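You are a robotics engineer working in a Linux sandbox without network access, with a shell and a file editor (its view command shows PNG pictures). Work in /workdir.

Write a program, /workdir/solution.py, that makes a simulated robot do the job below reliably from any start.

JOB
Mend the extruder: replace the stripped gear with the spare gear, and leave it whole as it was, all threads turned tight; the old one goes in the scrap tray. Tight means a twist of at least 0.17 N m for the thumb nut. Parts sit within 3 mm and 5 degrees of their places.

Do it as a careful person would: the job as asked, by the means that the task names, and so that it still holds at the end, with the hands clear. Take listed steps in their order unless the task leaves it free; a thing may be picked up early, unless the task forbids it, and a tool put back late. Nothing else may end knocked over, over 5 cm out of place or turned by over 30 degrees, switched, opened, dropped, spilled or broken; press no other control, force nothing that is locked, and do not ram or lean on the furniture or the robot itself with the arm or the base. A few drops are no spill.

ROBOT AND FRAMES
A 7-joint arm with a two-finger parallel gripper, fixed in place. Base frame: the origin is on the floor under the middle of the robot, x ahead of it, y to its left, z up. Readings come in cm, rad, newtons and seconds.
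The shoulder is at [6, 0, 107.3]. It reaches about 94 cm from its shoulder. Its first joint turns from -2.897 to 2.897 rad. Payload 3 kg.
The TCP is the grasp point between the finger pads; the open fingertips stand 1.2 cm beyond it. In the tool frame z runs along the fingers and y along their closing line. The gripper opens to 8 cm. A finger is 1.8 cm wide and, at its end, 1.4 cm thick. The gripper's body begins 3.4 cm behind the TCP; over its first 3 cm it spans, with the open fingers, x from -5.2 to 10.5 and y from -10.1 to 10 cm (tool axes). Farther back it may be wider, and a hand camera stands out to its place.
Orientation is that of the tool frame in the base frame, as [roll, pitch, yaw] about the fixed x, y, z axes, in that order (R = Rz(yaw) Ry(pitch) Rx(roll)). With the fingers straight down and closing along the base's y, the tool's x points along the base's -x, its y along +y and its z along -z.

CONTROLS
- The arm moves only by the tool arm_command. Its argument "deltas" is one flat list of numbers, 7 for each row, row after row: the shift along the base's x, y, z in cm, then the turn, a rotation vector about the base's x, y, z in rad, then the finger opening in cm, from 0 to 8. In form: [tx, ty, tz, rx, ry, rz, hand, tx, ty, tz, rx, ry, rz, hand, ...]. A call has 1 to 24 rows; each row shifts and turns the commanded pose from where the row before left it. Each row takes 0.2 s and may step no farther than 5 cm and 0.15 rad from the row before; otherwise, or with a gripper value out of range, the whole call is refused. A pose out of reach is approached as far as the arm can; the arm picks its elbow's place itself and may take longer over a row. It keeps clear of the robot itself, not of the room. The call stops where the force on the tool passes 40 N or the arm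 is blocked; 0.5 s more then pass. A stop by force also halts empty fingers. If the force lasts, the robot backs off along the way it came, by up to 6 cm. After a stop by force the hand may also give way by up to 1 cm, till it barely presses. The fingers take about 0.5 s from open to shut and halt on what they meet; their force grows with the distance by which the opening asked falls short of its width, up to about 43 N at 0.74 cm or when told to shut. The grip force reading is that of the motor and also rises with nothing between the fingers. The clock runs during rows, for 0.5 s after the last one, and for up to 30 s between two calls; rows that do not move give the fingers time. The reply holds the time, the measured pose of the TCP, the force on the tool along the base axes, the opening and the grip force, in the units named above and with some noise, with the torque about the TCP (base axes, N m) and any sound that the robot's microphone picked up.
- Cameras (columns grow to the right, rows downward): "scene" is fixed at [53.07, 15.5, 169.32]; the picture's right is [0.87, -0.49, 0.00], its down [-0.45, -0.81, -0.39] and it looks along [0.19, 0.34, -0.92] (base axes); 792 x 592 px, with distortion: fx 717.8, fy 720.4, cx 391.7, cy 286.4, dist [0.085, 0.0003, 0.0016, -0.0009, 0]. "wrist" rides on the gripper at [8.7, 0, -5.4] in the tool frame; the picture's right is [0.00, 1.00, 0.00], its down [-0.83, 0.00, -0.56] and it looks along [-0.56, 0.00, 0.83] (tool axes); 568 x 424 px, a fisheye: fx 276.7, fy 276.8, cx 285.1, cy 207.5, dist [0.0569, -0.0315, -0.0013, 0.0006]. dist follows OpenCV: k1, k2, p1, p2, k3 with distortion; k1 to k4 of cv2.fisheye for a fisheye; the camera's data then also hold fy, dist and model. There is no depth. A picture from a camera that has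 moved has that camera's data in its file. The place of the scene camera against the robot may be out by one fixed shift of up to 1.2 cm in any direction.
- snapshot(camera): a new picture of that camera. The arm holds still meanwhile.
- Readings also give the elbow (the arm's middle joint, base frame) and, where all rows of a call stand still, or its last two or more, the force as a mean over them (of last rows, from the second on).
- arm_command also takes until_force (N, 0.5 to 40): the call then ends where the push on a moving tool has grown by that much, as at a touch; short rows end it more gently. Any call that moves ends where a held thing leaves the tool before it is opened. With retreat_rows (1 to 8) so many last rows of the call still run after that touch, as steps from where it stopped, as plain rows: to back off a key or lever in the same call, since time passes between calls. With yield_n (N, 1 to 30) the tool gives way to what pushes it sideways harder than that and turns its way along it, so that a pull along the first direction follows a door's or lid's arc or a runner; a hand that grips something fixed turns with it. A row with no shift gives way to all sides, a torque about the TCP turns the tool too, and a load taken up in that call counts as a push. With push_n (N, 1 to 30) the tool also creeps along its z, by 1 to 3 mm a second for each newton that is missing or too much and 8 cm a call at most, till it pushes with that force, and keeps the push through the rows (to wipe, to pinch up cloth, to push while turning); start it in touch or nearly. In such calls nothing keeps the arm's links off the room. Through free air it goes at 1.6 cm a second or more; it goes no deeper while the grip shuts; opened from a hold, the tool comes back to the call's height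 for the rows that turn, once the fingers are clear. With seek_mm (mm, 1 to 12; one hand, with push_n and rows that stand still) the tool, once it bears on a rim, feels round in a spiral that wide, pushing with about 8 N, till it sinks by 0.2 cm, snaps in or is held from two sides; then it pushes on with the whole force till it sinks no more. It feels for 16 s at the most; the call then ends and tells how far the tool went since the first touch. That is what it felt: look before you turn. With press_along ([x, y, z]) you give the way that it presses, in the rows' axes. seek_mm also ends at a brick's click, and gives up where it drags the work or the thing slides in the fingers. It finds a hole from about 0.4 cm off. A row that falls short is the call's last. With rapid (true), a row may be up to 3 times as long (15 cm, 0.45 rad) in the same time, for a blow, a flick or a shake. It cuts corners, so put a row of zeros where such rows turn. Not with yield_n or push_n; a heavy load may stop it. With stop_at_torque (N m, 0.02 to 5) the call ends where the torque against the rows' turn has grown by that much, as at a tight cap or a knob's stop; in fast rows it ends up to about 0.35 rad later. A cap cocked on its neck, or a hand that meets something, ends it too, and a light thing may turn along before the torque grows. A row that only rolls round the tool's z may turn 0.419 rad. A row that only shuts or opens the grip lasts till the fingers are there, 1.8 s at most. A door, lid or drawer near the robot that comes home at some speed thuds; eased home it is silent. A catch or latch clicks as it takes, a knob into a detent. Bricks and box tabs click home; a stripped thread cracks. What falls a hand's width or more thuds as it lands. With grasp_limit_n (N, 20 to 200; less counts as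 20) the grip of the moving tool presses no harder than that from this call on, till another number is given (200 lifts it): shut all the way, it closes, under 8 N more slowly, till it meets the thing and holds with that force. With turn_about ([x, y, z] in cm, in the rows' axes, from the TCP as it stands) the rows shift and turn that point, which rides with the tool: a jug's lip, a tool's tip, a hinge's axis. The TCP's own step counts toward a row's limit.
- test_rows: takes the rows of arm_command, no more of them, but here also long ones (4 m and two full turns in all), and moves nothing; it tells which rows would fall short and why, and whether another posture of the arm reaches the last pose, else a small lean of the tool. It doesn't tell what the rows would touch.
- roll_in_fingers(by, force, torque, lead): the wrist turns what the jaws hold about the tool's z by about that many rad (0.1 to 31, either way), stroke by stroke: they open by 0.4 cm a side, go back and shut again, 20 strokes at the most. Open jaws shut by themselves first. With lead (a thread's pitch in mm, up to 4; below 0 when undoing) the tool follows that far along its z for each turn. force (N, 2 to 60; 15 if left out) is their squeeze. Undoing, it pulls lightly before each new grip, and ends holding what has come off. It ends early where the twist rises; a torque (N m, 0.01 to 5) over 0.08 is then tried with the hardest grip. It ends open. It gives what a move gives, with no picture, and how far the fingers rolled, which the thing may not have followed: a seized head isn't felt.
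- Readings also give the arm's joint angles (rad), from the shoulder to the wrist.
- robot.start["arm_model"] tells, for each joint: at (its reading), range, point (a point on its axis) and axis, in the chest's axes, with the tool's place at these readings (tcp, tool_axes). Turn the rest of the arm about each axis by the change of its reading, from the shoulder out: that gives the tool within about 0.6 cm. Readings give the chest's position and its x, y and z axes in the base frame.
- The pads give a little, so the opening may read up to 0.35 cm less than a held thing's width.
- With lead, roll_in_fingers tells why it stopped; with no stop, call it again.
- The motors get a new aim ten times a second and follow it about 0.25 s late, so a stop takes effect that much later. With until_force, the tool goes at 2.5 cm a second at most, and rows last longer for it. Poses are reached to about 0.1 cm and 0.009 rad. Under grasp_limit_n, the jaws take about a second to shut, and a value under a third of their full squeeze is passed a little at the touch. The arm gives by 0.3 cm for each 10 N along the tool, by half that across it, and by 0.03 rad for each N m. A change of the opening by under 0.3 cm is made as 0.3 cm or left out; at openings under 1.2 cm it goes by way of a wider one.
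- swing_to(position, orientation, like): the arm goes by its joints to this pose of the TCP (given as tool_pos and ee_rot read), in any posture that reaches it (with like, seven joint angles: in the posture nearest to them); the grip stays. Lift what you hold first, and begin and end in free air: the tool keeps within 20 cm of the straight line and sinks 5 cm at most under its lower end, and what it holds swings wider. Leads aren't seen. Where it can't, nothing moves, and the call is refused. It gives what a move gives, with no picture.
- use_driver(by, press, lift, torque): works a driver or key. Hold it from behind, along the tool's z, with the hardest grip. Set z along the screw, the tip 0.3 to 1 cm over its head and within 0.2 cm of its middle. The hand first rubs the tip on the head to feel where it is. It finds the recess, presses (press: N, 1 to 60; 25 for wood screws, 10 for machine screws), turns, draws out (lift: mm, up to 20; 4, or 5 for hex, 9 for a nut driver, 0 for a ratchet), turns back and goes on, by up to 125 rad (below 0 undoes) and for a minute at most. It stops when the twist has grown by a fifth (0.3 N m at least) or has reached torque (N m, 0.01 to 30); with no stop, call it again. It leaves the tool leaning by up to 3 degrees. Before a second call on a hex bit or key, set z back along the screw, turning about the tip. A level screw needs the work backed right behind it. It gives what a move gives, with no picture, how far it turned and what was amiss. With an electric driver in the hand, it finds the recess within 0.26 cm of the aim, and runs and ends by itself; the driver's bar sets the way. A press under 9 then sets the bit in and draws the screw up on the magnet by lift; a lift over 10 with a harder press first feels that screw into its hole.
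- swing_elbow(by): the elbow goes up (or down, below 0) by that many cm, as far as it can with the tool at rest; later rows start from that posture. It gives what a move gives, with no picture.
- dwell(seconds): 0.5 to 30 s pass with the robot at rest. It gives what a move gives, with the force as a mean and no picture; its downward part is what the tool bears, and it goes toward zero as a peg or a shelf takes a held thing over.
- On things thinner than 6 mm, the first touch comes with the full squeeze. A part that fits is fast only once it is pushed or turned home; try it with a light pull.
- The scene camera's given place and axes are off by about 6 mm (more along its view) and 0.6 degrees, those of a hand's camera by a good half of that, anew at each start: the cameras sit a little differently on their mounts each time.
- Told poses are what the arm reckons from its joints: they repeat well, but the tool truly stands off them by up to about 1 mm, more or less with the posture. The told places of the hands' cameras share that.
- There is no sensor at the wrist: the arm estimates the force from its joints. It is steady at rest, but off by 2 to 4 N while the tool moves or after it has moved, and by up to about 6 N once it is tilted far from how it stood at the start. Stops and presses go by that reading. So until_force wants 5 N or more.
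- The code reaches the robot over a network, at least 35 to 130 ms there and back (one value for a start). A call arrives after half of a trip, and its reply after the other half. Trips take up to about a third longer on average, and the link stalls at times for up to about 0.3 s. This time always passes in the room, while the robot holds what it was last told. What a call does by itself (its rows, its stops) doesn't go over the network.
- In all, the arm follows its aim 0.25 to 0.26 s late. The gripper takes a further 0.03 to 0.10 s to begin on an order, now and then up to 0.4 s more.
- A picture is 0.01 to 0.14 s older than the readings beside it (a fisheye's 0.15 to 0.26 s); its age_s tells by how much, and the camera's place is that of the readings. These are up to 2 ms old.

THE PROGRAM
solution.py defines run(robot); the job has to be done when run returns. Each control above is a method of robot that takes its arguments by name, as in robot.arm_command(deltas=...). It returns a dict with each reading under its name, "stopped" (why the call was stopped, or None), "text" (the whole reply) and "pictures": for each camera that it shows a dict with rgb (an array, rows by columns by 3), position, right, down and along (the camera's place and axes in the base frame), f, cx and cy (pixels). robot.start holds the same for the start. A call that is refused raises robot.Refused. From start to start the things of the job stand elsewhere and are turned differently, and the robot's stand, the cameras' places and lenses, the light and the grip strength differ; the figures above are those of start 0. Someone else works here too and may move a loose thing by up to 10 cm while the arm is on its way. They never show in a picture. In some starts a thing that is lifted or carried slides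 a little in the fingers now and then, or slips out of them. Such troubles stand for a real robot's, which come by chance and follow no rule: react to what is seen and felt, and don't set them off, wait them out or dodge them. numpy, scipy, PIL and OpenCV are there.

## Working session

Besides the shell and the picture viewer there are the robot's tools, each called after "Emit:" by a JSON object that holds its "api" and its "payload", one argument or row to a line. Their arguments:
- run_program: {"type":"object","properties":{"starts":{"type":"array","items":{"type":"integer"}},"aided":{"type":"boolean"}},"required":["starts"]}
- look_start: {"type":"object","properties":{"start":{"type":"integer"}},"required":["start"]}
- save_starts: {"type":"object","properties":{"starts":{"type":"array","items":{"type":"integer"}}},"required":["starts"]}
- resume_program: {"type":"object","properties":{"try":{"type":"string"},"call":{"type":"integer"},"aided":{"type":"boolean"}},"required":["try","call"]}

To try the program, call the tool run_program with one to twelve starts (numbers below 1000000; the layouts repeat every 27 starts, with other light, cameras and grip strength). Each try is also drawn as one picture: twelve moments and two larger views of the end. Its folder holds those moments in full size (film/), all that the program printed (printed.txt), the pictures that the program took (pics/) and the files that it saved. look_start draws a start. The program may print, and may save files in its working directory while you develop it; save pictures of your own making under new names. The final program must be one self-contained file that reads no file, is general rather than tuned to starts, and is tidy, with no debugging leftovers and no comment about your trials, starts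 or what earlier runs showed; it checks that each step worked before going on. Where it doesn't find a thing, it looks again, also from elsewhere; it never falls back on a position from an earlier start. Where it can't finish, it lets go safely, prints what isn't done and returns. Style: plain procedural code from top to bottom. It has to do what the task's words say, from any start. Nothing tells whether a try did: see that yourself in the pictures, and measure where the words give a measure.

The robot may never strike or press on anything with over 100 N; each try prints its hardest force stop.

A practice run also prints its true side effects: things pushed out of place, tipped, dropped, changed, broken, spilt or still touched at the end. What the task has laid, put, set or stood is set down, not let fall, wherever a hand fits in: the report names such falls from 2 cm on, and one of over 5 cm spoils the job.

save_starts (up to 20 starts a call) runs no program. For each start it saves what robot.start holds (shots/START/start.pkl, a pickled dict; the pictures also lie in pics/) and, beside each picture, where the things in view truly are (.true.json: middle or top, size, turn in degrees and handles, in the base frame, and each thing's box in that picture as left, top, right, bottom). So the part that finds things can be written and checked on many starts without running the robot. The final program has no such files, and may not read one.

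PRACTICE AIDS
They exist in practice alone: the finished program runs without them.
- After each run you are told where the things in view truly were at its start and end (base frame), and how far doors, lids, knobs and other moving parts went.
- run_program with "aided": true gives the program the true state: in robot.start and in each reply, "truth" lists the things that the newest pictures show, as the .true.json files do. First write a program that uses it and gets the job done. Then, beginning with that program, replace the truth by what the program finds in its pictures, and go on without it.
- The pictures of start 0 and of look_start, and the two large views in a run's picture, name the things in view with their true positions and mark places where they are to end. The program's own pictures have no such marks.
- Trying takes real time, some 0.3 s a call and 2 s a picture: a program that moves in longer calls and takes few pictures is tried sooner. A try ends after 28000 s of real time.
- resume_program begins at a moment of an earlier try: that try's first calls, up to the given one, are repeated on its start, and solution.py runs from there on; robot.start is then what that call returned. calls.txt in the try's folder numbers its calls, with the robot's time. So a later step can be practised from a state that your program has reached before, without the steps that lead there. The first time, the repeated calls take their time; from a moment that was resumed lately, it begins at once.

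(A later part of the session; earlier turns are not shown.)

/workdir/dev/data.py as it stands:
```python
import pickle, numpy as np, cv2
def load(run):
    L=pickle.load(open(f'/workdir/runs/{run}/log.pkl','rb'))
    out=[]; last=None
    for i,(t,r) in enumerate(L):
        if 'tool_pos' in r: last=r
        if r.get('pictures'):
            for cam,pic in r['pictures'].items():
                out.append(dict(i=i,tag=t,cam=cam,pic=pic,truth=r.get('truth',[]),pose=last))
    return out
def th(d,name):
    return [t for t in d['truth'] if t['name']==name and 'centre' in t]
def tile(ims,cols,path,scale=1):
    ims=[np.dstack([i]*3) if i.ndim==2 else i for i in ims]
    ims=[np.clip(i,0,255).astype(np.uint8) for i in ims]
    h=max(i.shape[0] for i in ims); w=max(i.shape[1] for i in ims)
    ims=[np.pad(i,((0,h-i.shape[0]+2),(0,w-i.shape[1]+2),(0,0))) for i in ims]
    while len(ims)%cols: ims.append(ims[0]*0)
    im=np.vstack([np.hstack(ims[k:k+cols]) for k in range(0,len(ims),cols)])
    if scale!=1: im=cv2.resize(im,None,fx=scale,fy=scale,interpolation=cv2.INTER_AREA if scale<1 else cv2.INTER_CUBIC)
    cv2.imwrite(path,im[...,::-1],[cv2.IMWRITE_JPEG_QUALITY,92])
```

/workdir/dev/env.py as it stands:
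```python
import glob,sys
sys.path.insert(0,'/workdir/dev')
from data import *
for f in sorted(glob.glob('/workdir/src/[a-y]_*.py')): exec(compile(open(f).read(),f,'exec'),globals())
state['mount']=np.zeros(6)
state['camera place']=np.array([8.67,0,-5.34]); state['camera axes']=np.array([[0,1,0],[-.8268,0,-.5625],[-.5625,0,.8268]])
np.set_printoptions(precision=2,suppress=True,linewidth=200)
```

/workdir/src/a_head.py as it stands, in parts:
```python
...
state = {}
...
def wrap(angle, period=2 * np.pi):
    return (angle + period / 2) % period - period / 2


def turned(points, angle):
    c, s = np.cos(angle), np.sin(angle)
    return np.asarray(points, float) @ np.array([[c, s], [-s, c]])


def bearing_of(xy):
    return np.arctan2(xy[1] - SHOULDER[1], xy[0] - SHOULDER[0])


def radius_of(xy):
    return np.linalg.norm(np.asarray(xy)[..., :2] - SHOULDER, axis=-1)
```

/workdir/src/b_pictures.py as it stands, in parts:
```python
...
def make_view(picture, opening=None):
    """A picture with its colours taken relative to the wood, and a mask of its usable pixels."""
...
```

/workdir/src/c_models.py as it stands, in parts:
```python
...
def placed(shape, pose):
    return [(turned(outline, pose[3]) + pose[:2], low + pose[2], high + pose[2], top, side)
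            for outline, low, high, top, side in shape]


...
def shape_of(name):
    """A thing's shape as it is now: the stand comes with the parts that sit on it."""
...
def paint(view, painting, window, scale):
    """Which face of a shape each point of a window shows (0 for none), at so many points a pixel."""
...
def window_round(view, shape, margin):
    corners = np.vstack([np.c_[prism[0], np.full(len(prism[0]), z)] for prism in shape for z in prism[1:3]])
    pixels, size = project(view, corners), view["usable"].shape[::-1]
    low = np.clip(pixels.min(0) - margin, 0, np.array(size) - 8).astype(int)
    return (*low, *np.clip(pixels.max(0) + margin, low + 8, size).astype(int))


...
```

```bash
cd /workdir/dev && cat > /tmp/a.py <<'E'
exec(open('env.py').read())
D=load('011_start1')
tile([d['pic']['rgb'] for d in D if d['tag'] in('survey','calib')],4,'/tmp/m.jpg',.8)
for s in range(27):
    import json
    T=json.load(open(f'/workdir/shots/{s}/pics/000_scene.true.json'))['things']
    g=lambda n:[t for t in T if t['name']==n and 'centre' in t]
    st=g('extruder stand')[0]; c=np.array(st['centre']); az=bearing_of(c)
    def rel(n):
        if not g(n): return None
        p=np.array(g(n)[0]['centre']); return turned(p[:2]-c[:2],-az).round(0), round(radius_of(p))
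    print(s,'r %.0f az %.0f yaw-az %.0f'%(radius_of(c),np.degrees(az),np.degrees(wrap(np.radians(st['yaw'])-az))),'spare',rel('spare gear'),'tray',rel('scrap tray'),'spool',rel('orange filament spool'))
E
python3 /tmp/a.py
```

```text
0 r 74 az 33 yaw-az -84 spare (array([ 11., -13.]), 86) tray (array([-1., 20.]), 76) spool (array([-6., 39.]), 79)
1 r 67 az 48 yaw-az -71 spare (array([-11., -26.]), 61) tray (array([-5., 20.]), 65) spool (array([-0., 36.]), 76)
2 r 77 az 76 yaw-az -116 spare (array([-17.,   7.]), 60) tray None spool None
3 r 76 az 64 yaw-az -102 spare (array([-18., -23.]), 62) tray (array([-14.,   5.]), 62) spool None
4 r 77 az 49 yaw-az -91 spare (array([ -6., -14.]), 73) tray None spool None
5 r 75 az 24 yaw-az -139 spare (array([-17.,   5.]), 58) tray (array([-5., 23.]), 73) spool None
6 r 66 az 46 yaw-az -37 spare (array([  4., -16.]), 72) tray (array([-5., 22.]), 65) spool (array([-1., 38.]), 76)
7 r 62 az 41 yaw-az -69 spare (array([ 10., -13.]), 73) tray (array([-2., 17.]), 62) spool (array([ 1., 33.]), 71)
8 r 76 az 44 yaw-az -113 spare (array([ -2., -18.]), 76) tray (array([-11.,  20.]), 68) spool (array([-7., 36.]), 78)
9 r 76 az 54 yaw-az -38 spare (array([-11., -25.]), 69) tray None spool None
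10 r 74 az 44 yaw-az -121 spare (array([-20., -11.]), 55) tray (array([-14.,   8.]), 61) spool None
11 r 76 az 53 yaw-az -88 spare (array([ -1., -16.]), 77) tray None spool None
12 r 76 az 39 yaw-az -82 spare (array([-13.,   0.]), 63) tray (array([-12.,  20.]), 67) spool None
13 r 76 az 36 yaw-az -28 spare (array([-13., -22.]), 67) tray None spool None
14 r 79 az 50 yaw-az -104 spare (array([-17., -17.]), 64) tray None spool None
15 r 74 az 62 yaw-az -108 spare (array([-21., -25.]), 58) tray (array([-20.,  -1.]), 54) spool None
16 r 66 az 35 yaw-az -69 spare (array([-19.,  -1.]), 47) tray None spool (array([-15.,  23.]), 57)
17 r 75 az 39 yaw-az -90 spare (array([ 10., -13.]), 86) tray None spool None
18 r 78 az 47 yaw-az -40 spare (array([ -4., -24.]), 78) tray (array([-12.,  16.]), 68) spool None
19 r 72 az 47 yaw-az -93 spare (array([ -8., -24.]), 68) tray (array([-11.,  21.]), 65) spool (array([-6., 36.]), 76)
20 r 79 az 50 yaw-az -115 spare (array([-13.,  -0.]), 66) tray (array([-15.,  10.]), 65) spool (array([-7., 34.]), 80)
21 r 74 az 44 yaw-az -33 spare (array([ -8., -14.]), 67) tray (array([-9., 20.]), 68) spool (array([-5., 36.]), 78)
22 r 70 az 68 yaw-az -70 spare (array([ -3., -24.]), 71) tray (array([-15.,  12.]), 56) spool None
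23 r 80 az 54 yaw-az -103 spare (array([-10.,   8.]), 71) tray None spool None
24 r 72 az 53 yaw-az -145 spare (array([ -5., -19.]), 69) tray None spool None
25 r 58 az 39 yaw-az -36 spare (array([19.,  2.]), 77) tray None spool None
26 r 77 az 41 yaw-az -65 spare (array([ -4., -18.]), 75) tray None spool None
```

View /tmp/m.jpg

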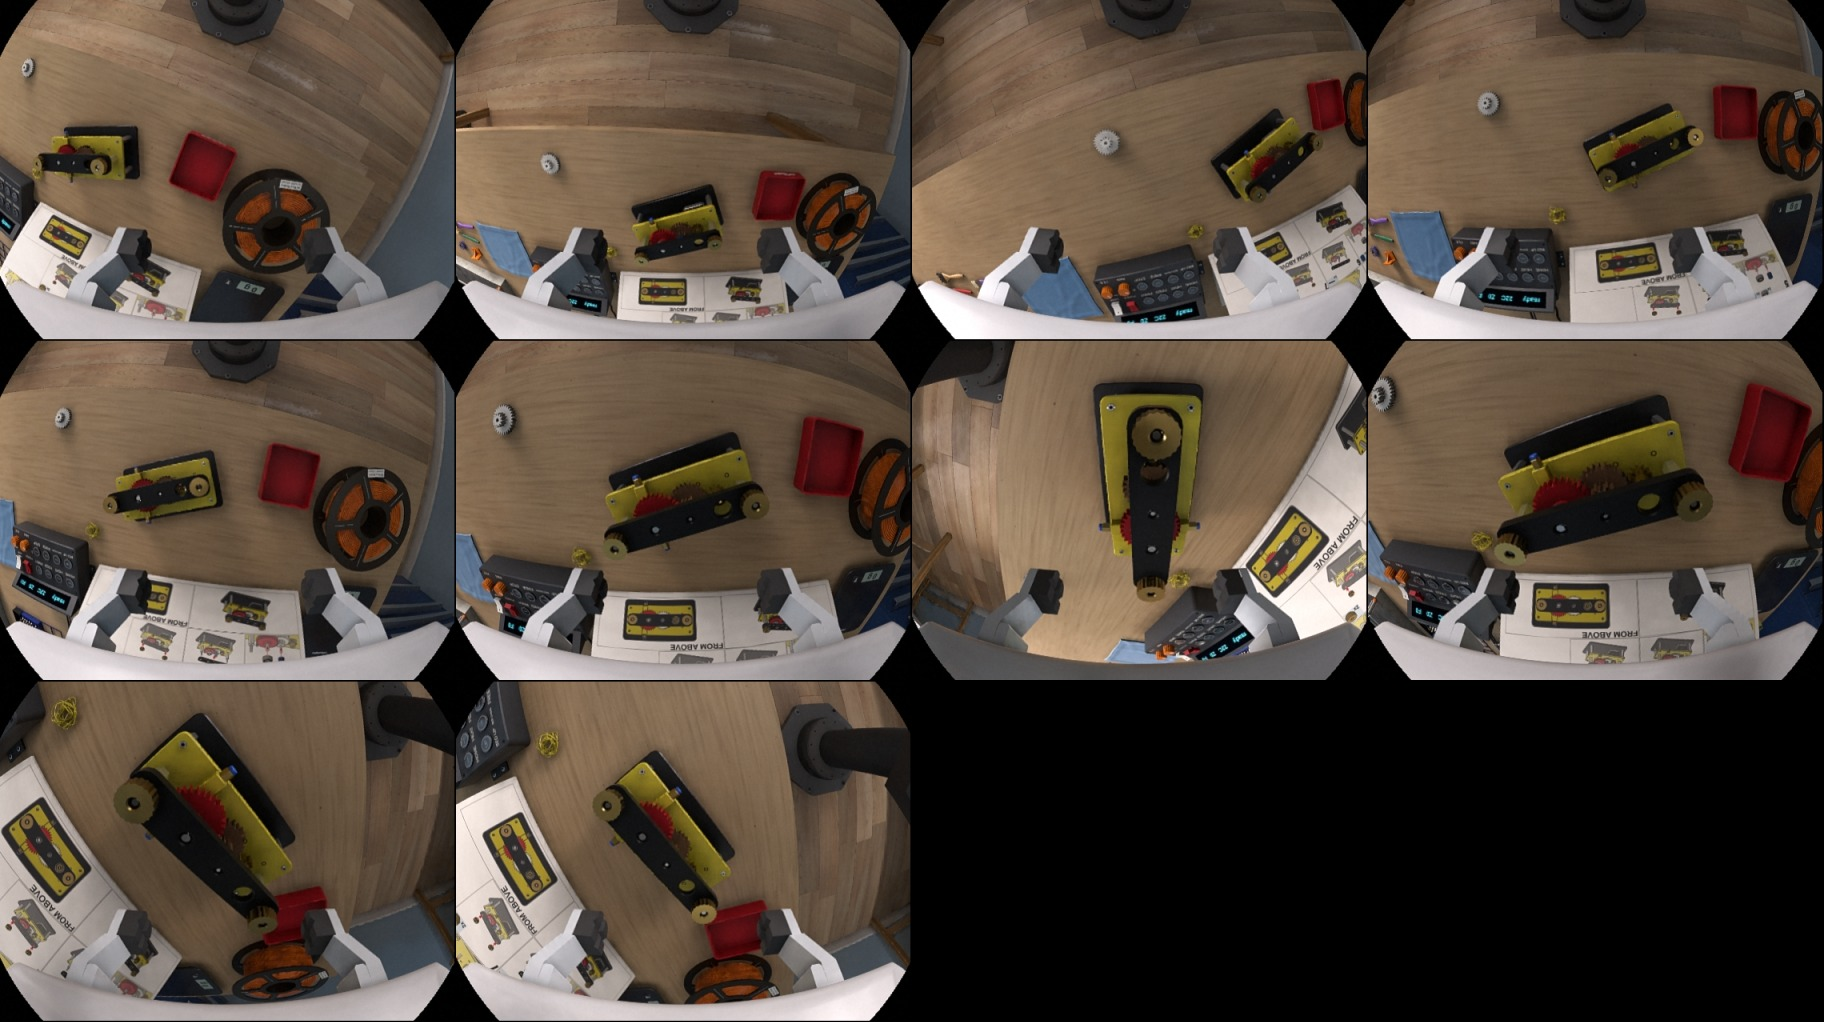

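```bash
cd /workdir && cat dev/lib1.py dev/e5.py dev/e6.py dev/e7.py | cut -c1-220
```

```text
import pickle, time
import numpy as np
import cv2
from scipy.spatial.transform import Rotation as Rot

S = {}
LOG = []
KNOWN = ['stopped', 'text', 'time_s', 'tool_pos', 'ee_rot', 'ft_force', 'torque', 'grip_width', 'finger_force', 'joint angles', 'elbow', "joints allow a turn about the tool's z of", 'chest position', 'chest axes', 'truth

def note(r, tag=''):
    S['r'] = r
    S['p'] = np.array(r['tool_pos'], float)
    S['R'] = Rot.from_euler('xyz', r['ee_rot']).as_matrix()
    if 'cp' not in S:
        S['cp'], S['cR'] = S['p'].copy(), S['R'].copy()
    LOG.append((tag, r))
    e = (S['p'] - S['cp']) * 10; w = Rot.from_matrix(S['R'] @ S['cR'].T).as_rotvec() * 1000
    if tag != 'move' or r['stopped']:
        print(tag, '%.0f' % r['time_s'], r['tool_pos'], 'h%.2f' % np.arctan2(-S['R'][1, 0], -S['R'][0, 0]), 'F', r['ft_force'], 'Tz', r['torque'][2], 'w', r['grip_width'], (r['stopped'] or '')[:60], {k: v for k, v in r.i
    return r

def down(head, lean=0.0):
    return Rot.from_euler('z', head).as_matrix() @ Rot.from_euler('y', -lean).as_matrix() @ np.diag([-1., 1., -1.])

def send(robot, rows, tag='rows', **kw):
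    rows = np.array(rows, float)
    tot = np.cumsum(rows[:, :6], 0)
    tot = np.hstack([tot[:, :3].round(2), tot[:, 3:].round(3)])
    rows[:, :6] = np.diff(np.vstack([np.zeros(6), tot]), axis=0).round(3)
    for i in range(0, len(rows), 24):
        part = rows[i:i + 24]
        r = robot.arm_command(deltas=[float(v) for row in part for v in row], **kw)
        p0 = S['cp'].copy()
        for row in part:
            S['cp'] = S['cp'] + row[:3]; S['cR'] = Rot.from_rotvec(row[3:6]).as_matrix() @ S['cR']; S['hand'] = row[6]
        if r['stopped']:
            d = S['cp'] - p0
            if 'lies on the row' in r['stopped'] and d @ d > 1e-6:
                S['cp'] = p0 + d * ((np.array(r['tool_pos']) - p0) @ d) / (d @ d)
            else:
                S['cp'] = np.array(r['tool_pos']); S['cR'] = Rot.from_euler('xyz', r['ee_rot']).as_matrix()
        note(r, tag)
        if r['stopped']: break
    return r

def move(robot, p, R=None, hand=None, step=4.0, turn=0.14, tag='move', hold=0, **kw):
    if hand is not None: S['hand'] = hand
    R = S['cR'] if R is None else R
    d = np.array(p, float) - S['cp']
    w = Rot.from_matrix(R @ S['cR'].T).as_rotvec()
    n = int(max(1, np.ceil(np.linalg.norm(d) / step), np.ceil(np.linalg.norm(w) / turn)))
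    return send(robot, [list(d / n) + list(w / n) + [S['hand']]] * n + [[0] * 6 + [S['hand']]] * hold, tag, **kw)

def settle(robot, p, R, n=3, tol=0.025):
    for k in range(n):
        d = np.array(p) - S['p']; w = Rot.from_matrix(R @ S['R'].T).as_rotvec()
        if np.linalg.norm(d) < tol and np.linalg.norm(w) < 0.004: break
        send(robot, [[*d, *w, S['hand']]], 'settle')
    print('   settled err', np.round((S['p'] - p) * 10, 2), np.round(Rot.from_matrix(S['R'] @ R.T).as_rotvec() * 1000))

def grip(robot, hand, n=1, tag='grip', **kw):
    return send(robot, [[0, 0, 0, 0, 0, 0, float(hand)]] * n, tag, **kw)

def snap(robot, cam='wrist', tag='snap'):
    r = robot.snapshot(camera=cam)
    LOG.append((tag, r))
    return r

def thing(r, name):
    return [t for t in r['truth'] if t['name'] == name]

def show(r, names):
    for t in r.get('truth', []):
        if t['name'] in names: print('     ', t['name'], t.get('centre'), t.get('yaw'), t.get('tilt'))

def save():
    pickle.dump(LOG, open('log.pkl', 'wb'))

def ab(a, b):
    return np.array([a + b, b - a]) / 2 ** .5

def look(robot, p, head, names=()):
    h = np.array([np.cos(head), np.sin(head)])
    move(robot, [*(p[:2] + 3.0 * h), p[2] + 4.5], down(head)); show(snap(robot), names)

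def run(robot):
  try:
    t0 = time.time()
    r = note(robot.start, 'start'); S['hand'] = r['grip_width']
    c = np.array([50.63, 49.62]); yaw = np.radians(-23)
    u = np.array([np.cos(yaw), np.sin(yaw)])
    az = np.radians(45)
    jobs = [('gear cover', 0, 86.2, 4.6, ab(21.5, 70), az, 85.1 - 76, 77.3),
            ('axle spacer', -0.8, 85.0, 3.0, ab(36, 62), az, 83.6 - 76, 0),
            ('thrust bearing', 2.5, 85.4, 3.8, ab(17.5, 58), az, 84.1 - 76, 0),
            ('drive gear', 2.5, 84.1, 6.6, ab(33, 71), az, 81.6 - 76, 0),
            ('stripped gear', -0.8, 84.0, 3.6, np.array([32.5, 59.4]), az - np.pi / 2 + np.pi, 81.6 - 76.4, 0)]
    for name, uu, z, op, park, head, drop, _ in jobs:
        if name == 'gear cover': z = 86.4
        n = c + uu * u
        move(robot, [*S['cp'][:2], 92])
        move(robot, [*c, 92], down(yaw + np.pi / 2), hand=op); snap(robot)
        move(robot, [*n, 89], down(yaw), hand=op); snap(robot)
        move(robot, [*n, z], step=1, until_force=8); snap(robot)
        grip(robot, 0, grasp_limit_n=20); snap(robot)
        send(robot, [[0, 0, 0.15, 0, 0, 0, 0]] + [[0] * 7] * 2, 'pull')
        move(robot, [*n, 90.5], step=0.5, until_force=10); show(snap(robot), [name, 'extruder stand'])
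        move(robot, [*park, 91], down(head)); snap(robot)
        move(robot, [*park, z - drop + 0.8]); snap(robot)
        move(robot, [*park, z - drop - 0.4], step=0.2, until_force=5); snap(robot)
        grip(robot, op)
        move(robot, [*park, z - drop + 3.5]); show(snap(robot), [name])
        if name != 'stripped gear':
            look(robot, np.array([*park, 77]), head)
    move(robot, [*S['cp'][:2], 92])
    for h in (0, 0.8, np.pi / 2, np.pi):
        move(robot, [*c, 90], down(yaw + h)); snap(robot)
    print('real', time.time() - t0)
  finally:
    save()

def run(robot):
  try:
    t0 = time.time()
    r = note(robot.start, 'start'); S['hand'] = r['grip_width']
    c = np.array([50.63, 49.62]); yaw = np.radians(-23)
    u = np.array([np.cos(yaw), np.sin(yaw)])
    az = np.radians(45)
    jobs = [('spare gear', -0.8, 84.0, 3.6, [62.1, 24.0], az + 0.7, 5.6),
            ('drive gear', 2.5, 84.1, 6.6, [73.6, 26.82], az + 0.05, 5.6),
            ('thrust bearing', 2.5, 85.4, 3.8, [53.47, 28.62], az, 8.1),
            ('axle spacer', -0.8, 85.0, 3.0, [69.38, 18.39], az, 7.6),
            ('gear cover', 0, 86.4, 4.6, [64.78, 34.3], az, 9.1)]
    for name, uu, z, op, park, head, drop in jobs:
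        n = c + uu * u
        move(robot, [*S['cp'][:2], 92])
        move(robot, [*park, 92], down(head), hand=op)
        move(robot, [*park, z - drop + 2.5]); snap(robot)
        move(robot, [*park, z - drop], step=1, until_force=8)
        grip(robot, 0, grasp_limit_n=20); snap(robot)
        move(robot, [*park, 92])
        move(robot, [*n, 92], down(yaw))
        move(robot, [*n, 89.0 if 'gear' in name else 87.8]); show(snap(robot), [name, 'motor pinion', 'spare gear'])
        r = move(robot, [*n, z - 0.3], step=0.3, until_force=6, tag='insert')
        show(snap(robot), [name, 'motor pinion', 'spare gear'])
        for k in range(5):
            if S['p'][2] < z + 0.15: break
            move(robot, S['cp'] + [0, 0, 0.15], down(yaw + 0.045 * (k + 1)), tag='shift')
            r = move(robot, [*n, z - 0.3], step=0.2, until_force=6, tag='insert')
            show(snap(robot), [name, 'motor pinion', 'spare gear'])
        grip(robot, op)
        move(robot, [*n, 90]); show(snap(robot), [name, 'extruder stand'])
        move(robot, [*c, 92], down(yaw + np.pi / 2)); snap(robot)
    print('real', time.time() - t0)
  finally:
    save()

def run(robot):
  try:
    t0 = time.time()
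    r = note(robot.start, 'start'); S['hand'] = r['grip_width']
    c = np.array([50.63, 49.62]); yaw = np.radians(-23)
    u = np.array([np.cos(yaw), np.sin(yaw)])
    az = np.radians(45)
    for k, (sgn, park) in enumerate(((-1, [43.93, 35.92]), (1, [47.4, 32.5]))):
        n = c + sgn * 6.4 * u
        head = az - np.pi / 2 if k == 0 else az
        move(robot, [*S['cp'][:2], 92])
        move(robot, [*park, 92], down(head), hand=3.8)
        move(robot, [*park, 80]); snap(robot)
        move(robot, [*park, 77.4], step=1, until_force=8)
        grip(robot, 0, grasp_limit_n=20); snap(robot)
        move(robot, [*park, 92])
        move(robot, [*n, 92], down(az + 1.3))
        move(robot, [*n, 89.0]); show(snap(robot), ['thumb nut'])
        r = move(robot, [*n, 87.5], step=0.2, until_force=5, tag='insert')
        show(snap(robot), ['thumb nut'])
        move(robot, S['cp'] - [0, 0, 0.08], tag='press')
        for s in range(12 if k == 0 else 17):
            if s: send(robot, [[0] * 7], 'move')
            m = 7; a = 2.6 / m
            r = send(robot, [[0, 0, -a * 0.1 / 2 / np.pi, 0, 0, -a, 0]] * m + [[0] * 7] * 2, 'do', **({'stop_at_torque': 0.25} if k else {}))
            if s in (0, 1, 5, 11) or r['stopped']: show(snap(robot), ['thumb nut'])
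            if r['stopped']: print(r['text']); break
            send(robot, [[0] * 6 + [3.4]], 'move')
            move(robot, S['cp'], down(az + 1.3), turn=0.4)
        if k == 0:
            for s in range(6):
                r = robot.roll_in_fingers(by=2.6, force=20, torque=0.25, lead=1.0)
                S.pop('cp'); note(r, 'roll'); S['hand'] = 3.5
                if r['stopped']: print(r['text']); break
                move(robot, S['cp'], down(az + 1.3), turn=0.4)
            show(snap(robot), ['thumb nut'])
        else:
            send(robot, [[0] * 6 + [3.4]], 'open')
        move(robot, S['cp'], down(az), turn=0.4)
        send(robot, [[0] * 6 + [3.4]] * 4, 'rest')
        grip(robot, 0, n=4, grasp_limit_n=200)
        for s in range(10):
            r = send(robot, [[0, 0, 0, 0, 0, -0.02, 0]] + [[0] * 7] * 3, 'tw')
            if r['torque'][2] > 0.55: break
        show(snap(robot), ['thumb nut', 'extruder stand'])
        send(robot, [[0] * 6 + [3.4]] * 4, 'open')
    move(robot, [*S['cp'][:2], 92])
    print('real', time.time() - t0)
  finally:
    save()
```

```bash
cd /workdir && cat dev/e8.py | cut -c1-220; ls runs/010_start17; tail -30 runs/010_start17/printed.txt | cut -c1-250; tail -5 runs/010_start17/calls.txt | cut -c1-300
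```

```text
def polar(r, az, z):
    return np.array([6 + r * np.cos(az), r * np.sin(az), z])

def run(robot):
  try:
    t0 = time.time()
    r = note(robot.start, 'start'); S['hand'] = 8
    st = thing(r, 'extruder stand')[0]
    c = np.array(st['centre'][:2]); yaw = np.radians(st['yaw'])
    u = np.array([np.cos(yaw), np.sin(yaw)])
    az = np.arctan2(c[1], c[0] - 6); rs = np.hypot(c[0] - 6, c[1])
    for daz, rr, z, lean in ((0.27, 64, 101, -0.4), (0, 52, 104, -0.25), (-0.27, 64, 101, -0.4), (0, 66, 102, -0.45)):
        move(robot, polar(rr, az + daz, z), down(az + daz, lean)); snap(robot, tag='survey')
    for dh, lean, z, fw in ((0, 0, 93, 1), (-1.2, 0, 91, 0), (1.2, 0, 91, 0), (0, 0.4, 93, 0), (0, -0.3, 95, -3)):
        move(robot, polar(min(rs + fw, 78 + 15 * min(lean, 0) - 0.25 * (z - 90)), az, z), down(az + dh, lean)); r = snap(robot, tag='calib')
    c = np.array(thing(r, 'extruder stand')[0]['centre'][:2])
    n = min((c + 6.4 * u, c - 6.4 * u), key=lambda q: np.hypot(q[0] - 6, q[1]))
    def nut():
        r = snap(robot, tag='nut')
        t = min(thing(r, 'thumb nut'), key=lambda t: np.hypot(*(t['centre'][:2] - n)))
        return t['centre'], t['yaw'], thing(r, 'extruder stand')[0]['yaw']
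    move(robot, [*n, 92], down(az), hand=3.6)
    move(robot, [*n, 87.3], step=1)
    grip(robot, 0, grasp_limit_n=200)
    print(nut())
    for T in (0.1, 0.15, 0.2, 0.25, 0.3, 0.4):
        r = send(robot, [[0, 0, 0, 0, 0, 0.03, 0]] * 8, 'undo %.2f' % T, stop_at_torque=T)
        if not r['stopped']: break
    send(robot, [[0, 0, 0, 0, 0, 0.1, 0]] * 8, 'undo')
    print(nut())
    for T in (0.1, 0.15, 0.2, 0.25, 0.3, 0.35, 0.4, 0.5, 0.6):
        r = send(robot, [[0, 0, 0, 0, 0, -0.05, 0]] * 24, 'do %.2f' % T, stop_at_torque=T)
        if T in (0.2, 0.3, 0.4, 0.6): print(nut())
        if not r['stopped']: break
    grip(robot, 3.6)
    move(robot, [*n, 93])
    for name in ('spare gear', 'scrap tray'):
        t = thing(robot.start, name)
        if not t: continue
        q = np.array(t[0].get('centre', t[0].get('top')))
        a = np.arctan2(q[1], q[0] - 6); rr = min(np.hypot(q[0] - 6, q[1]), 77)
        move(robot, polar(rr, a, 93), down(a), hand=8); snap(robot, tag=name)
        move(robot, polar(rr, a, 88), down(a)); r = snap(robot, tag=name); print(q); show(r, [name])
        move(robot, polar(rr, a, 93), down(a))
    print('real', time.time() - t0, 'sim', S['r']['time_s'])
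  finally:
    save()
calls.txt
film
film.png
log.pkl
pics
printed.txt
solution.py
start 0 [49.15, 8.66, 104.77] h0.00 F [-0.1, -0.1, 0.0] Tz 0.01 w 8.01  
grip 25 [68.11, 42.43, 87.31] h0.68 F [1.8, -1.0, 0.6] Tz -0.02 w 2.29  
([68.1, 42.4, 86.6], -51.0, -51.0)
undo 0.10 26 [68.11, 42.43, 87.31] h0.70 F [0.3, -1.3, 0.7] Tz 0.14 w 2.29 stopped in row 2: the torque grew by the amount asked; the c 
undo 0.15 27 [68.11, 42.43, 87.31] h0.76 F [0.6, -0.6, 0.5] Tz 0.07 w 2.29 stopped in row 3: the torque grew by the amount asked; the c 
undo 0.20 29 [68.32, 42.12, 87.32] h0.88 F [2.1, -7.2, 2.2] Tz 0.1 w 2.26 stopped in row 6: the force on the tool passed its limit at  {'stops so far': '1, the hardest at 74 N'}
undo 0.25 32 [68.28, 42.15, 87.32] h1.11 F [0.9, -6.8, 2.8] Tz -0.03 w 2.26  {'stops so far': '1, the hardest at 74 N'}
undo 34 [68.21, 42.19, 87.31] h1.91 F [-0.8, -5.7, 2.0] Tz -0.06 w 2.26  {'stops so far': '1, the hardest at 74 N'}
([68.3, 42.0, 86.6], 33.0, -51.0)
do 0.10 35 [68.22, 42.19, 87.31] h1.86 F [1.0, 0.3, 0.1] Tz 0.02 w 2.26 stopped in row 3: the torque grew by the amount asked; the c {'stops so far': '1, the hardest at 74 N'}
do 0.15 36 [68.25, 42.2, 87.31] h1.68 F [0.1, 0.0, 0.8] Tz 0.12 w 2.26 stopped in row 5: the torque grew by the amount asked; the c {'stops so far': '1, the hardest at 74 N'}
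do 0.20 42 [68.39, 42.04, 87.33] h0.48 F [2.9, -4.4, -0.6] Tz 0.22 w 2.26  {'stops so far': '1, the hardest at 74 N'}
([68.3, 41.9, 86.6], -49.0, -52.0)
grip 44 [68.39, 42.03, 87.32] h0.48 F [-0.2, -1.3, -1.2] Tz 0.13 w 3.56  {'stops so far': '1, the hardest at 74 N'}
[80.  43.1 77. ]
      spare gear [80.0, 43.1, 77.0] 6.0 0
[50.2 62.9 76.4]
      scrap tray None -45.0 None
      scrap tray [50.2, 62.9, 77.2] -45.0 0
real 127.44400358200073 sim 52.2
40 50.1 s arm_command
41 50.2 s snapshot
42 51.1 s arm_command
43 51.2 s snapshot
44 52.2 s arm_command
```

```bash
cd /workdir && python3 - <<'E'
import pickle,numpy as np
L=pickle.load(open('runs/010_start17/log.pkl','rb'))
for t,r in L:
    if 'tool_pos' in r and 22<r['time_s']<45: print(t,r['time_s'],r['tool_pos'],r['joint angles'],r['elbow'], (r['stopped'] or '')[:200])
for t,r in L:
    if t=='undo 0.20': print(r['text'])
E
```

```text
move 22.4 [68.13, 42.38, 92.0] [0.471, 0.82, 0.19, 1.236, -0.157, 1.101, -0.01] [30.81, 14.41, 122.89] 
move 24.0 [68.11, 42.45, 87.31] [0.475, 0.881, 0.182, 1.253, -0.166, 1.023, -0.007] [31.62, 14.81, 121.1] 
grip 24.9 [68.11, 42.43, 87.31] [0.475, 0.881, 0.182, 1.255, -0.166, 1.023, -0.007] [31.6, 14.81, 121.21] 
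undo 0.10 26.0 [68.11, 42.43, 87.31] [0.473, 0.881, 0.185, 1.253, -0.169, 1.023, -0.026] [31.6, 14.79, 121.09] stopped in row 2: the torque grew by the amount asked; the commanded pose is now the measured one
undo 0.15 27.3 [68.11, 42.43, 87.31] [0.466, 0.883, 0.195, 1.253, -0.178, 1.025, -0.08] [31.71, 14.73, 121.1] stopped in row 3: the torque grew by the amount asked; the commanded pose is now the measured one
undo 0.20 29.4 [68.32, 42.12, 87.32] [0.447, 0.883, 0.213, 1.257, -0.195, 1.021, -0.19] [31.91, 14.4, 121.09] stopped in row 6: the force on the tool passed its limit at 74 N (the readings are from after the stop); the commanded pose is now the measured one
undo 0.25 31.6 [68.28, 42.15, 87.32] [0.422, 0.888, 0.253, 1.253, -0.23, 1.03, -0.408] [32.09, 14.0, 120.99] 
undo 33.7 [68.21, 42.19, 87.31] [0.339, 0.913, 0.38, 1.246, -0.356, 1.051, -1.152] [33.0, 12.8, 120.6] 
do 0.10 34.9 [68.22, 42.19, 87.31] [0.344, 0.909, 0.374, 1.25, -0.344, 1.045, -1.098] [32.89, 12.81, 120.69] stopped in row 3: the torque grew by the amount asked; the commanded pose is now the measured one
do 0.15 36.4 [68.25, 42.2, 87.31] [0.363, 0.904, 0.342, 1.248, -0.316, 1.042, -0.934] [32.7, 13.09, 120.71] stopped in row 5: the torque grew by the amount asked; the commanded pose is now the measured one
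do 0.20 42.2 [68.39, 42.04, 87.33] [0.497, 0.878, 0.14, 1.253, -0.127, 1.021, 0.175] [31.39, 15.11, 121.2] 
grip 43.7 [68.39, 42.03, 87.32] [0.497, 0.878, 0.138, 1.253, -0.127, 1.021, 0.175] [31.39, 15.11, 121.2] 
move 44.6 [68.16, 42.41, 93.07] [0.501, 0.805, 0.147, 1.23, -0.119, 1.117, 0.176] [30.4, 14.7, 123.3] 
time_s: 29.4
tool_pos: [68.32, 42.12, 87.32]
ee_rot: [-3.14, 0.0, -2.264]
ft_force: [2.1, -7.2, 2.2]
torque: [0.06, 0.03, 0.1]
grip_width: 2.26
finger_force: 37.9
joint angles: [0.447, 0.883, 0.213, 1.257, -0.195, 1.021, -0.19]
elbow: [31.91, 14.4, 121.09]
joints allow a turn about the tool's z of: [2.443, -3.665]
chest position: [0.01, -0.01, 107.29]
chest axes: [[1.0, 0.0, 0.0], [0.0, 1.0, 0.0001], [0.0, -0.0001, 1.0]]
stops so far: 1, the hardest at 74 N
stopped in row 6: the force on the tool passed its limit at 74 N (the readings are from after the stop); the commanded pose is now the measured one
```

```bash
cd /workdir/dev && cat > /tmp/a.py <<'E'
exec(open('env.py').read())
D=load('007_start1'); print(len(D))
D=[d for d in D if d['cam']=='wrist']
for k,d in enumerate(D): print(k,d['pose']['tool_pos'],d['pose']['grip_width'],end=' | ')
tile([D[k]['pic']['rgb'] for k in (2,4,5,8,9,14,18,24,27,33,34,36,42,43,45,47) if k<len(D)],4,'/tmp/m.jpg',.8)
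E
python3 /tmp/a.py
```

```text
53
0 [50.7, 49.63, 92.08] 4.62 | 1 [50.7, 49.59, 89.05] 4.62 | 2 [50.71, 49.61, 86.49] 4.62 | 3 [50.66, 49.63, 86.5] 2.95 | 4 [50.63, 49.62, 90.54] 2.94 | 5 [64.78, 34.3, 91.05] 2.94 | 6 [64.76, 34.29, 78.17] 2.94 | 7 [64.79, 34.3, 77.44] 2.94 | 8 [64.71, 34.33, 80.83] 4.64 | 9 [66.9, 36.37, 81.5] 4.64 | 10 [50.61, 49.59, 91.94] 3.04 | 11 [49.9, 49.9, 88.97] 3.04 | 12 [49.93, 49.95, 84.99] 3.04 | 13 [49.93, 49.94, 85.0] 1.35 | 14 [49.91, 49.9, 90.45] 1.35 | 15 [69.29, 18.38, 90.98] 1.35 | 16 [69.36, 18.39, 78.12] 1.35 | 17 [69.41, 18.37, 77.4] 1.35 | 18 [69.33, 18.39, 80.89] 2.95 | 19 [71.51, 20.48, 81.53] 2.95 | 20 [50.63, 49.6, 92.0] 3.74 | 21 [52.98, 48.63, 88.98] 3.74 | 22 [52.94, 48.64, 85.4] 3.74 | 23 [52.94, 48.63, 85.4] 2.13 | 24 [52.91, 48.61, 90.49] 2.13 | 25 [53.37, 28.63, 91.0] 2.13 | 26 [53.47, 28.65, 78.14] 2.13 | 27 [53.46, 28.62, 77.31] 2.13 | 28 [53.31, 28.62, 80.76] 3.83 | 29 [55.52, 30.77, 81.49] 3.83 | 30 [50.68, 49.64, 91.96] 6.63 | 31 [52.95, 48.67, 88.96] 6.63 | 32 [53.0, 48.64, 84.14] 6.63 | 33 [53.0, 48.64, 84.1] 5.03 | 34 [52.97, 48.63, 90.44] 5.03 | 35 [73.58, 26.82, 90.98] 5.03 | 36 [73.59, 26.85, 79.41] 5.03 | 37 [73.62, 26.84, 78.49] 5.03 | 38 [73.52, 26.84, 81.93] 6.63 | 39 [75.68, 28.96, 81.6] 6.63 | 40 [50.65, 49.62, 91.98] 3.54 | 41 [49.91, 49.95, 88.98] 3.54 | 42 [49.92, 49.93, 84.0] 3.54 | 43 [49.91, 49.93, 84.0] 2.04 | 44 [49.92, 49.92, 90.51] 2.04 | 45 [32.56, 59.39, 91.07] 2.04 | 46 [32.49, 59.38, 79.56] 2.04 | 47 [32.56, 59.47, 78.78] 2.04 | 48 [32.53, 59.33, 82.24] 3.64 | 49 [50.67, 49.64, 89.97] 3.64 | 50 [50.66, 49.66, 89.96] 3.64 | 51 [50.67, 49.65, 90.0] 3.64 | 52 [50.58, 49.62, 90.02] 3.64 | 
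```

View /tmp/m.jpg

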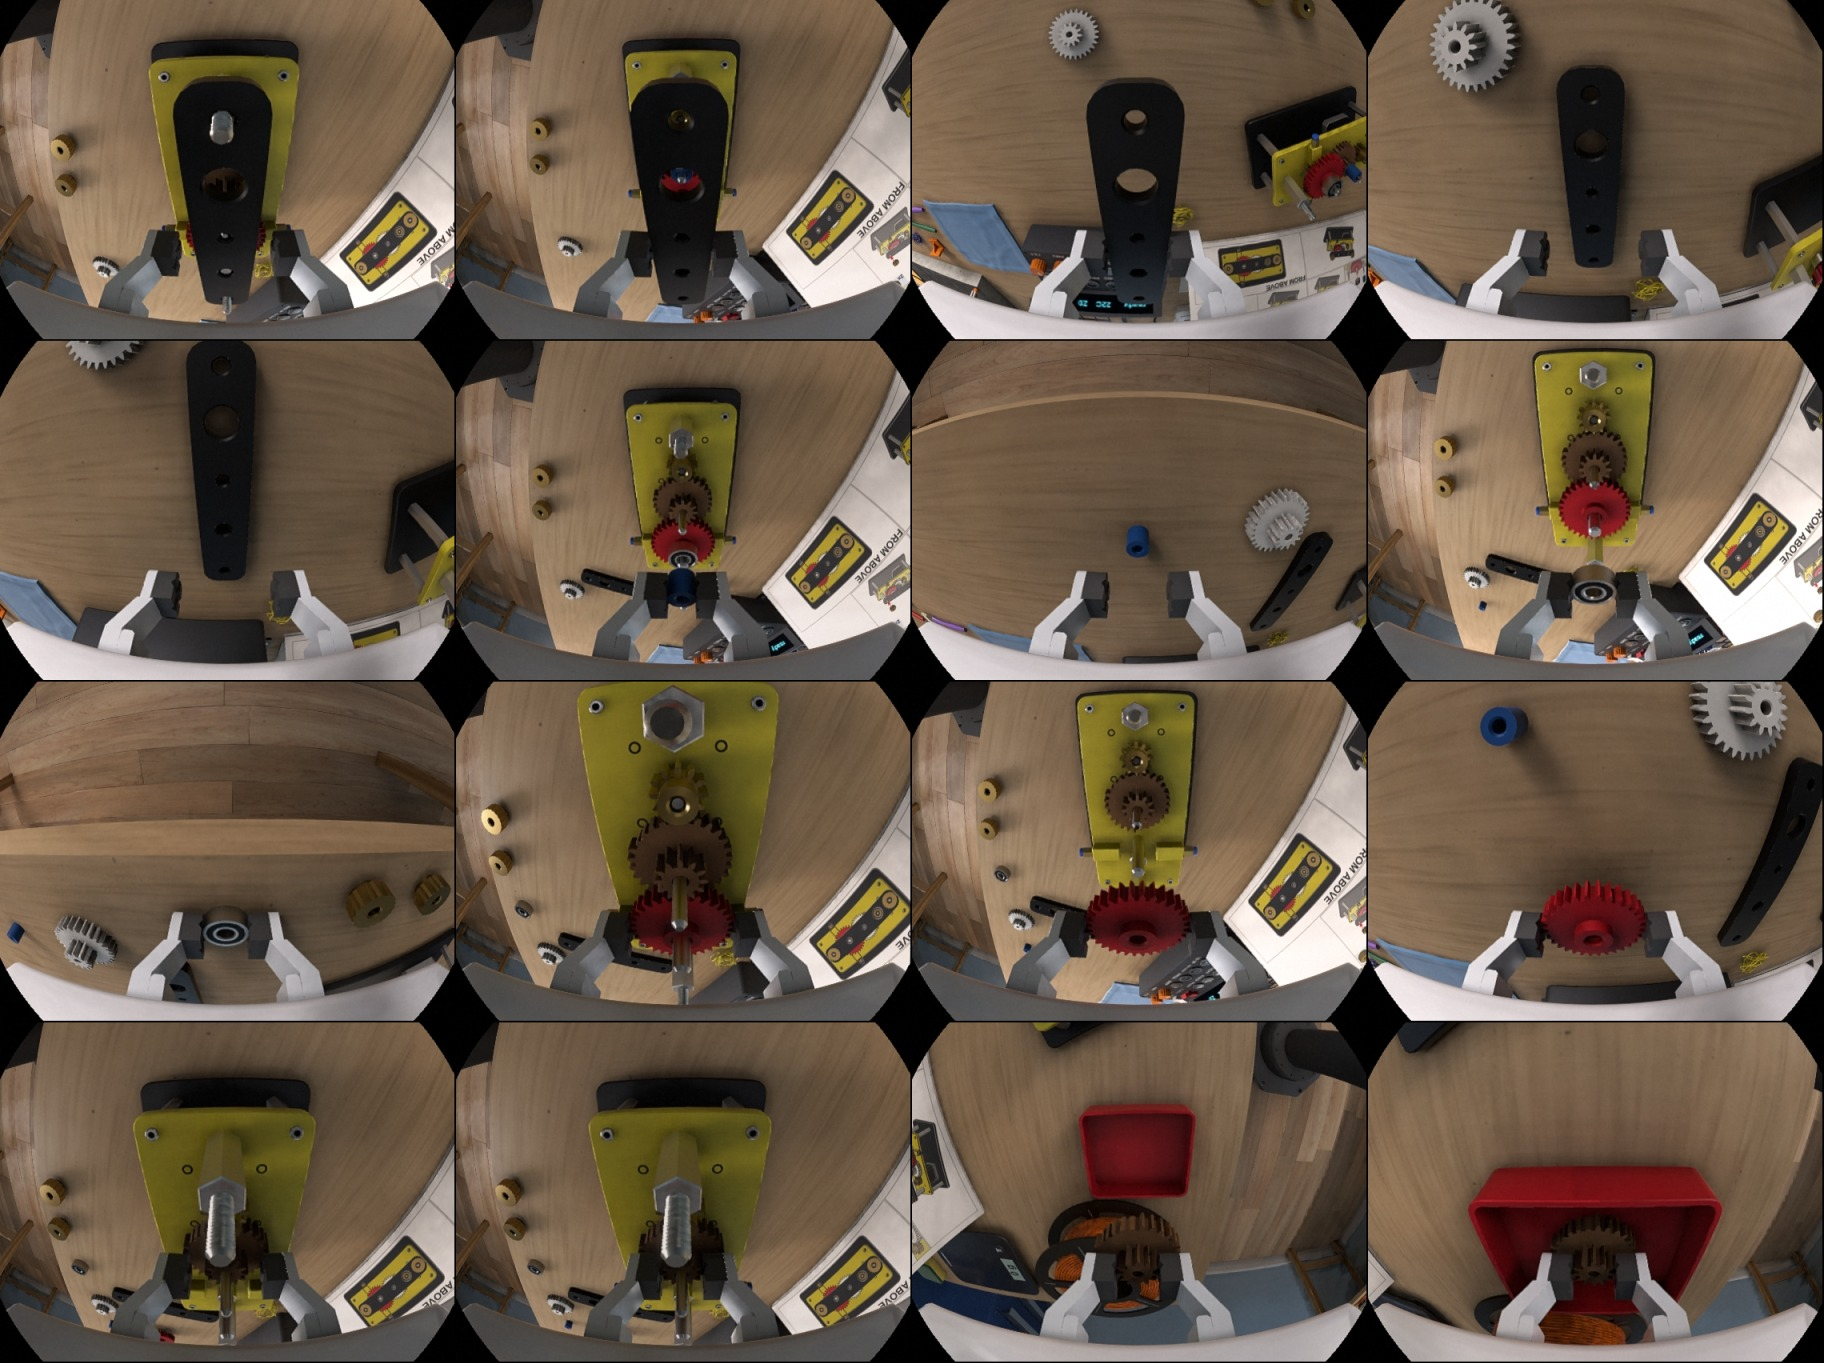

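```bash
cd /workdir/dev && cat > t5.py <<'E'
exec(open('env.py').read())
import time
NM={'thumb nut':'first nut','gear cover':'cover','axle spacer':'spacer','thrust bearing':'bearing','drive gear':'drive gear','stripped gear':'stripped gear','spare gear':'spare gear','scrap tray':'tray','extruder stand':'stand'}
def overlay(v,shape,k=2,m=10):
    w=window_round(v,shape,m); c,_=paint(v,(shape,None),w,k)
    im=cv2.resize((255*(v['rgb'][w[1]:w[3],w[0]:w[2]]/255.)**.7).astype(np.uint8),None,fx=k,fy=k,interpolation=cv2.INTER_CUBIC)
    e=(c!=np.roll(c,1,0))|(c!=np.roll(c,1,1)); im[e]=im[e]//2+np.uint8([0,127,127]); return im
def tpose(t): return np.array([*t['centre'][:2],t['foot_top_z'][0],np.radians(t['yaw'])])
if __name__=='__main__':
  state['fitted']={p:0 for p in SEATS if p!='spare gear'}
  D=load('011_start1'); V=[make_view(d['pic'],8) for d in D if d['tag']=='calib']; W=shape_of('stand')
  scene=lambda x:(placed(W,x[:4]),x[4:])
  x,sh=fit(V,scene,[*tpose(th(D[0],'extruder stand')[0]),0,0,0,0,0,0],[.03,.03,0,.004,.03,.03,.04,.002,.002,.004],[1,1,1,.1,.3,.3,.6,.006,.006,.006],[3.5,3.5,2,2,1.2,1.2,1.2])
  print(x*1000,sh); state['mount']=x[4:]
  R={}
  for run in ('007_start1','008_start1','009_start1'):
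    for d in load(run):
        if d['cam']!='wrist' or d['tag']=='start': continue
        v=make_view(d['pic'],d['pose']['grip_width'])
        for t in d['truth']:
            if t['name'] in NM and 'centre' in t and t['name']!='extruder stand' and t['foot_top_z'][0]<76.6:
                n=NM[t['name']]; s=placed(SHAPES[n],tpose(t)); c,names=paint(v,(s,None),(0,0,568,424),1)
                m=(cv2.erode((c>0).astype(np.uint8),np.ones((5,5)))>0)&(v['usable']>0)
                if m.sum()>100: R.setdefault(n,[]).append(v['tint'][m][::max(1,m.sum()//100)])
  for n,a in R.items(): print(n,len(a),np.percentile(np.vstack(a),[10,30,50,70,90],axis=0).T.round(2).tolist())
E
python3 t5.py
```

```text
[50587.9  49667.2  76000.    -400.37   126.27  -155.94  -499.64     3.14    -1.83     0.09] [0.75 0.78 0.67 0.71 0.74]
tray 26 [[0.67, 1.09, 1.24, 1.41, 1.55], [-0.45, -0.4, -0.37, -0.33, -0.13], [-1.49, -1.2, -1.08, -0.97, -0.73]]
first nut 110 [[-0.03, 0.0, 0.02, 0.13, 0.18], [0.13, 0.21, 0.25, 0.44, 0.62], [-0.97, -0.8, -0.58, -0.24, 0.12]]
spare gear 31 [[-0.17, -0.16, -0.15, -0.14, -0.11], [-0.23, -0.22, -0.21, -0.2, -0.16], [-0.63, -0.01, 0.28, 0.41, 0.54]]
cover 64 [[-0.23, -0.19, -0.17, -0.13, -0.01], [-0.32, -0.29, -0.27, -0.23, -0.1], [-1.96, -1.42, -1.19, -1.05, -0.81]]
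spacer 20 [[-0.86, -0.79, -0.71, -0.62, -0.34], [-0.8, -0.78, -0.75, -0.7, -0.58], [-1.25, -0.9, -0.61, -0.49, -0.32]]
bearing 26 [[-0.2, -0.16, -0.11, -0.03, 0.02], [-0.26, -0.23, -0.18, -0.05, 0.04], [-0.94, -0.58, -0.46, -0.35, -0.14]]
drive gear 8 [[0.85, 1.12, 1.25, 1.37, 1.51], [-0.49, -0.46, -0.42, -0.39, -0.28], [-1.18, -0.85, -0.75, -0.65, -0.41]]
stripped gear 14 [[0.1, 0.12, 0.14, 0.21, 0.4], [-0.02, 0.05, 0.07, 0.09, 0.15], [-1.73, -1.21, -0.84, -0.69, -0.6]]
```

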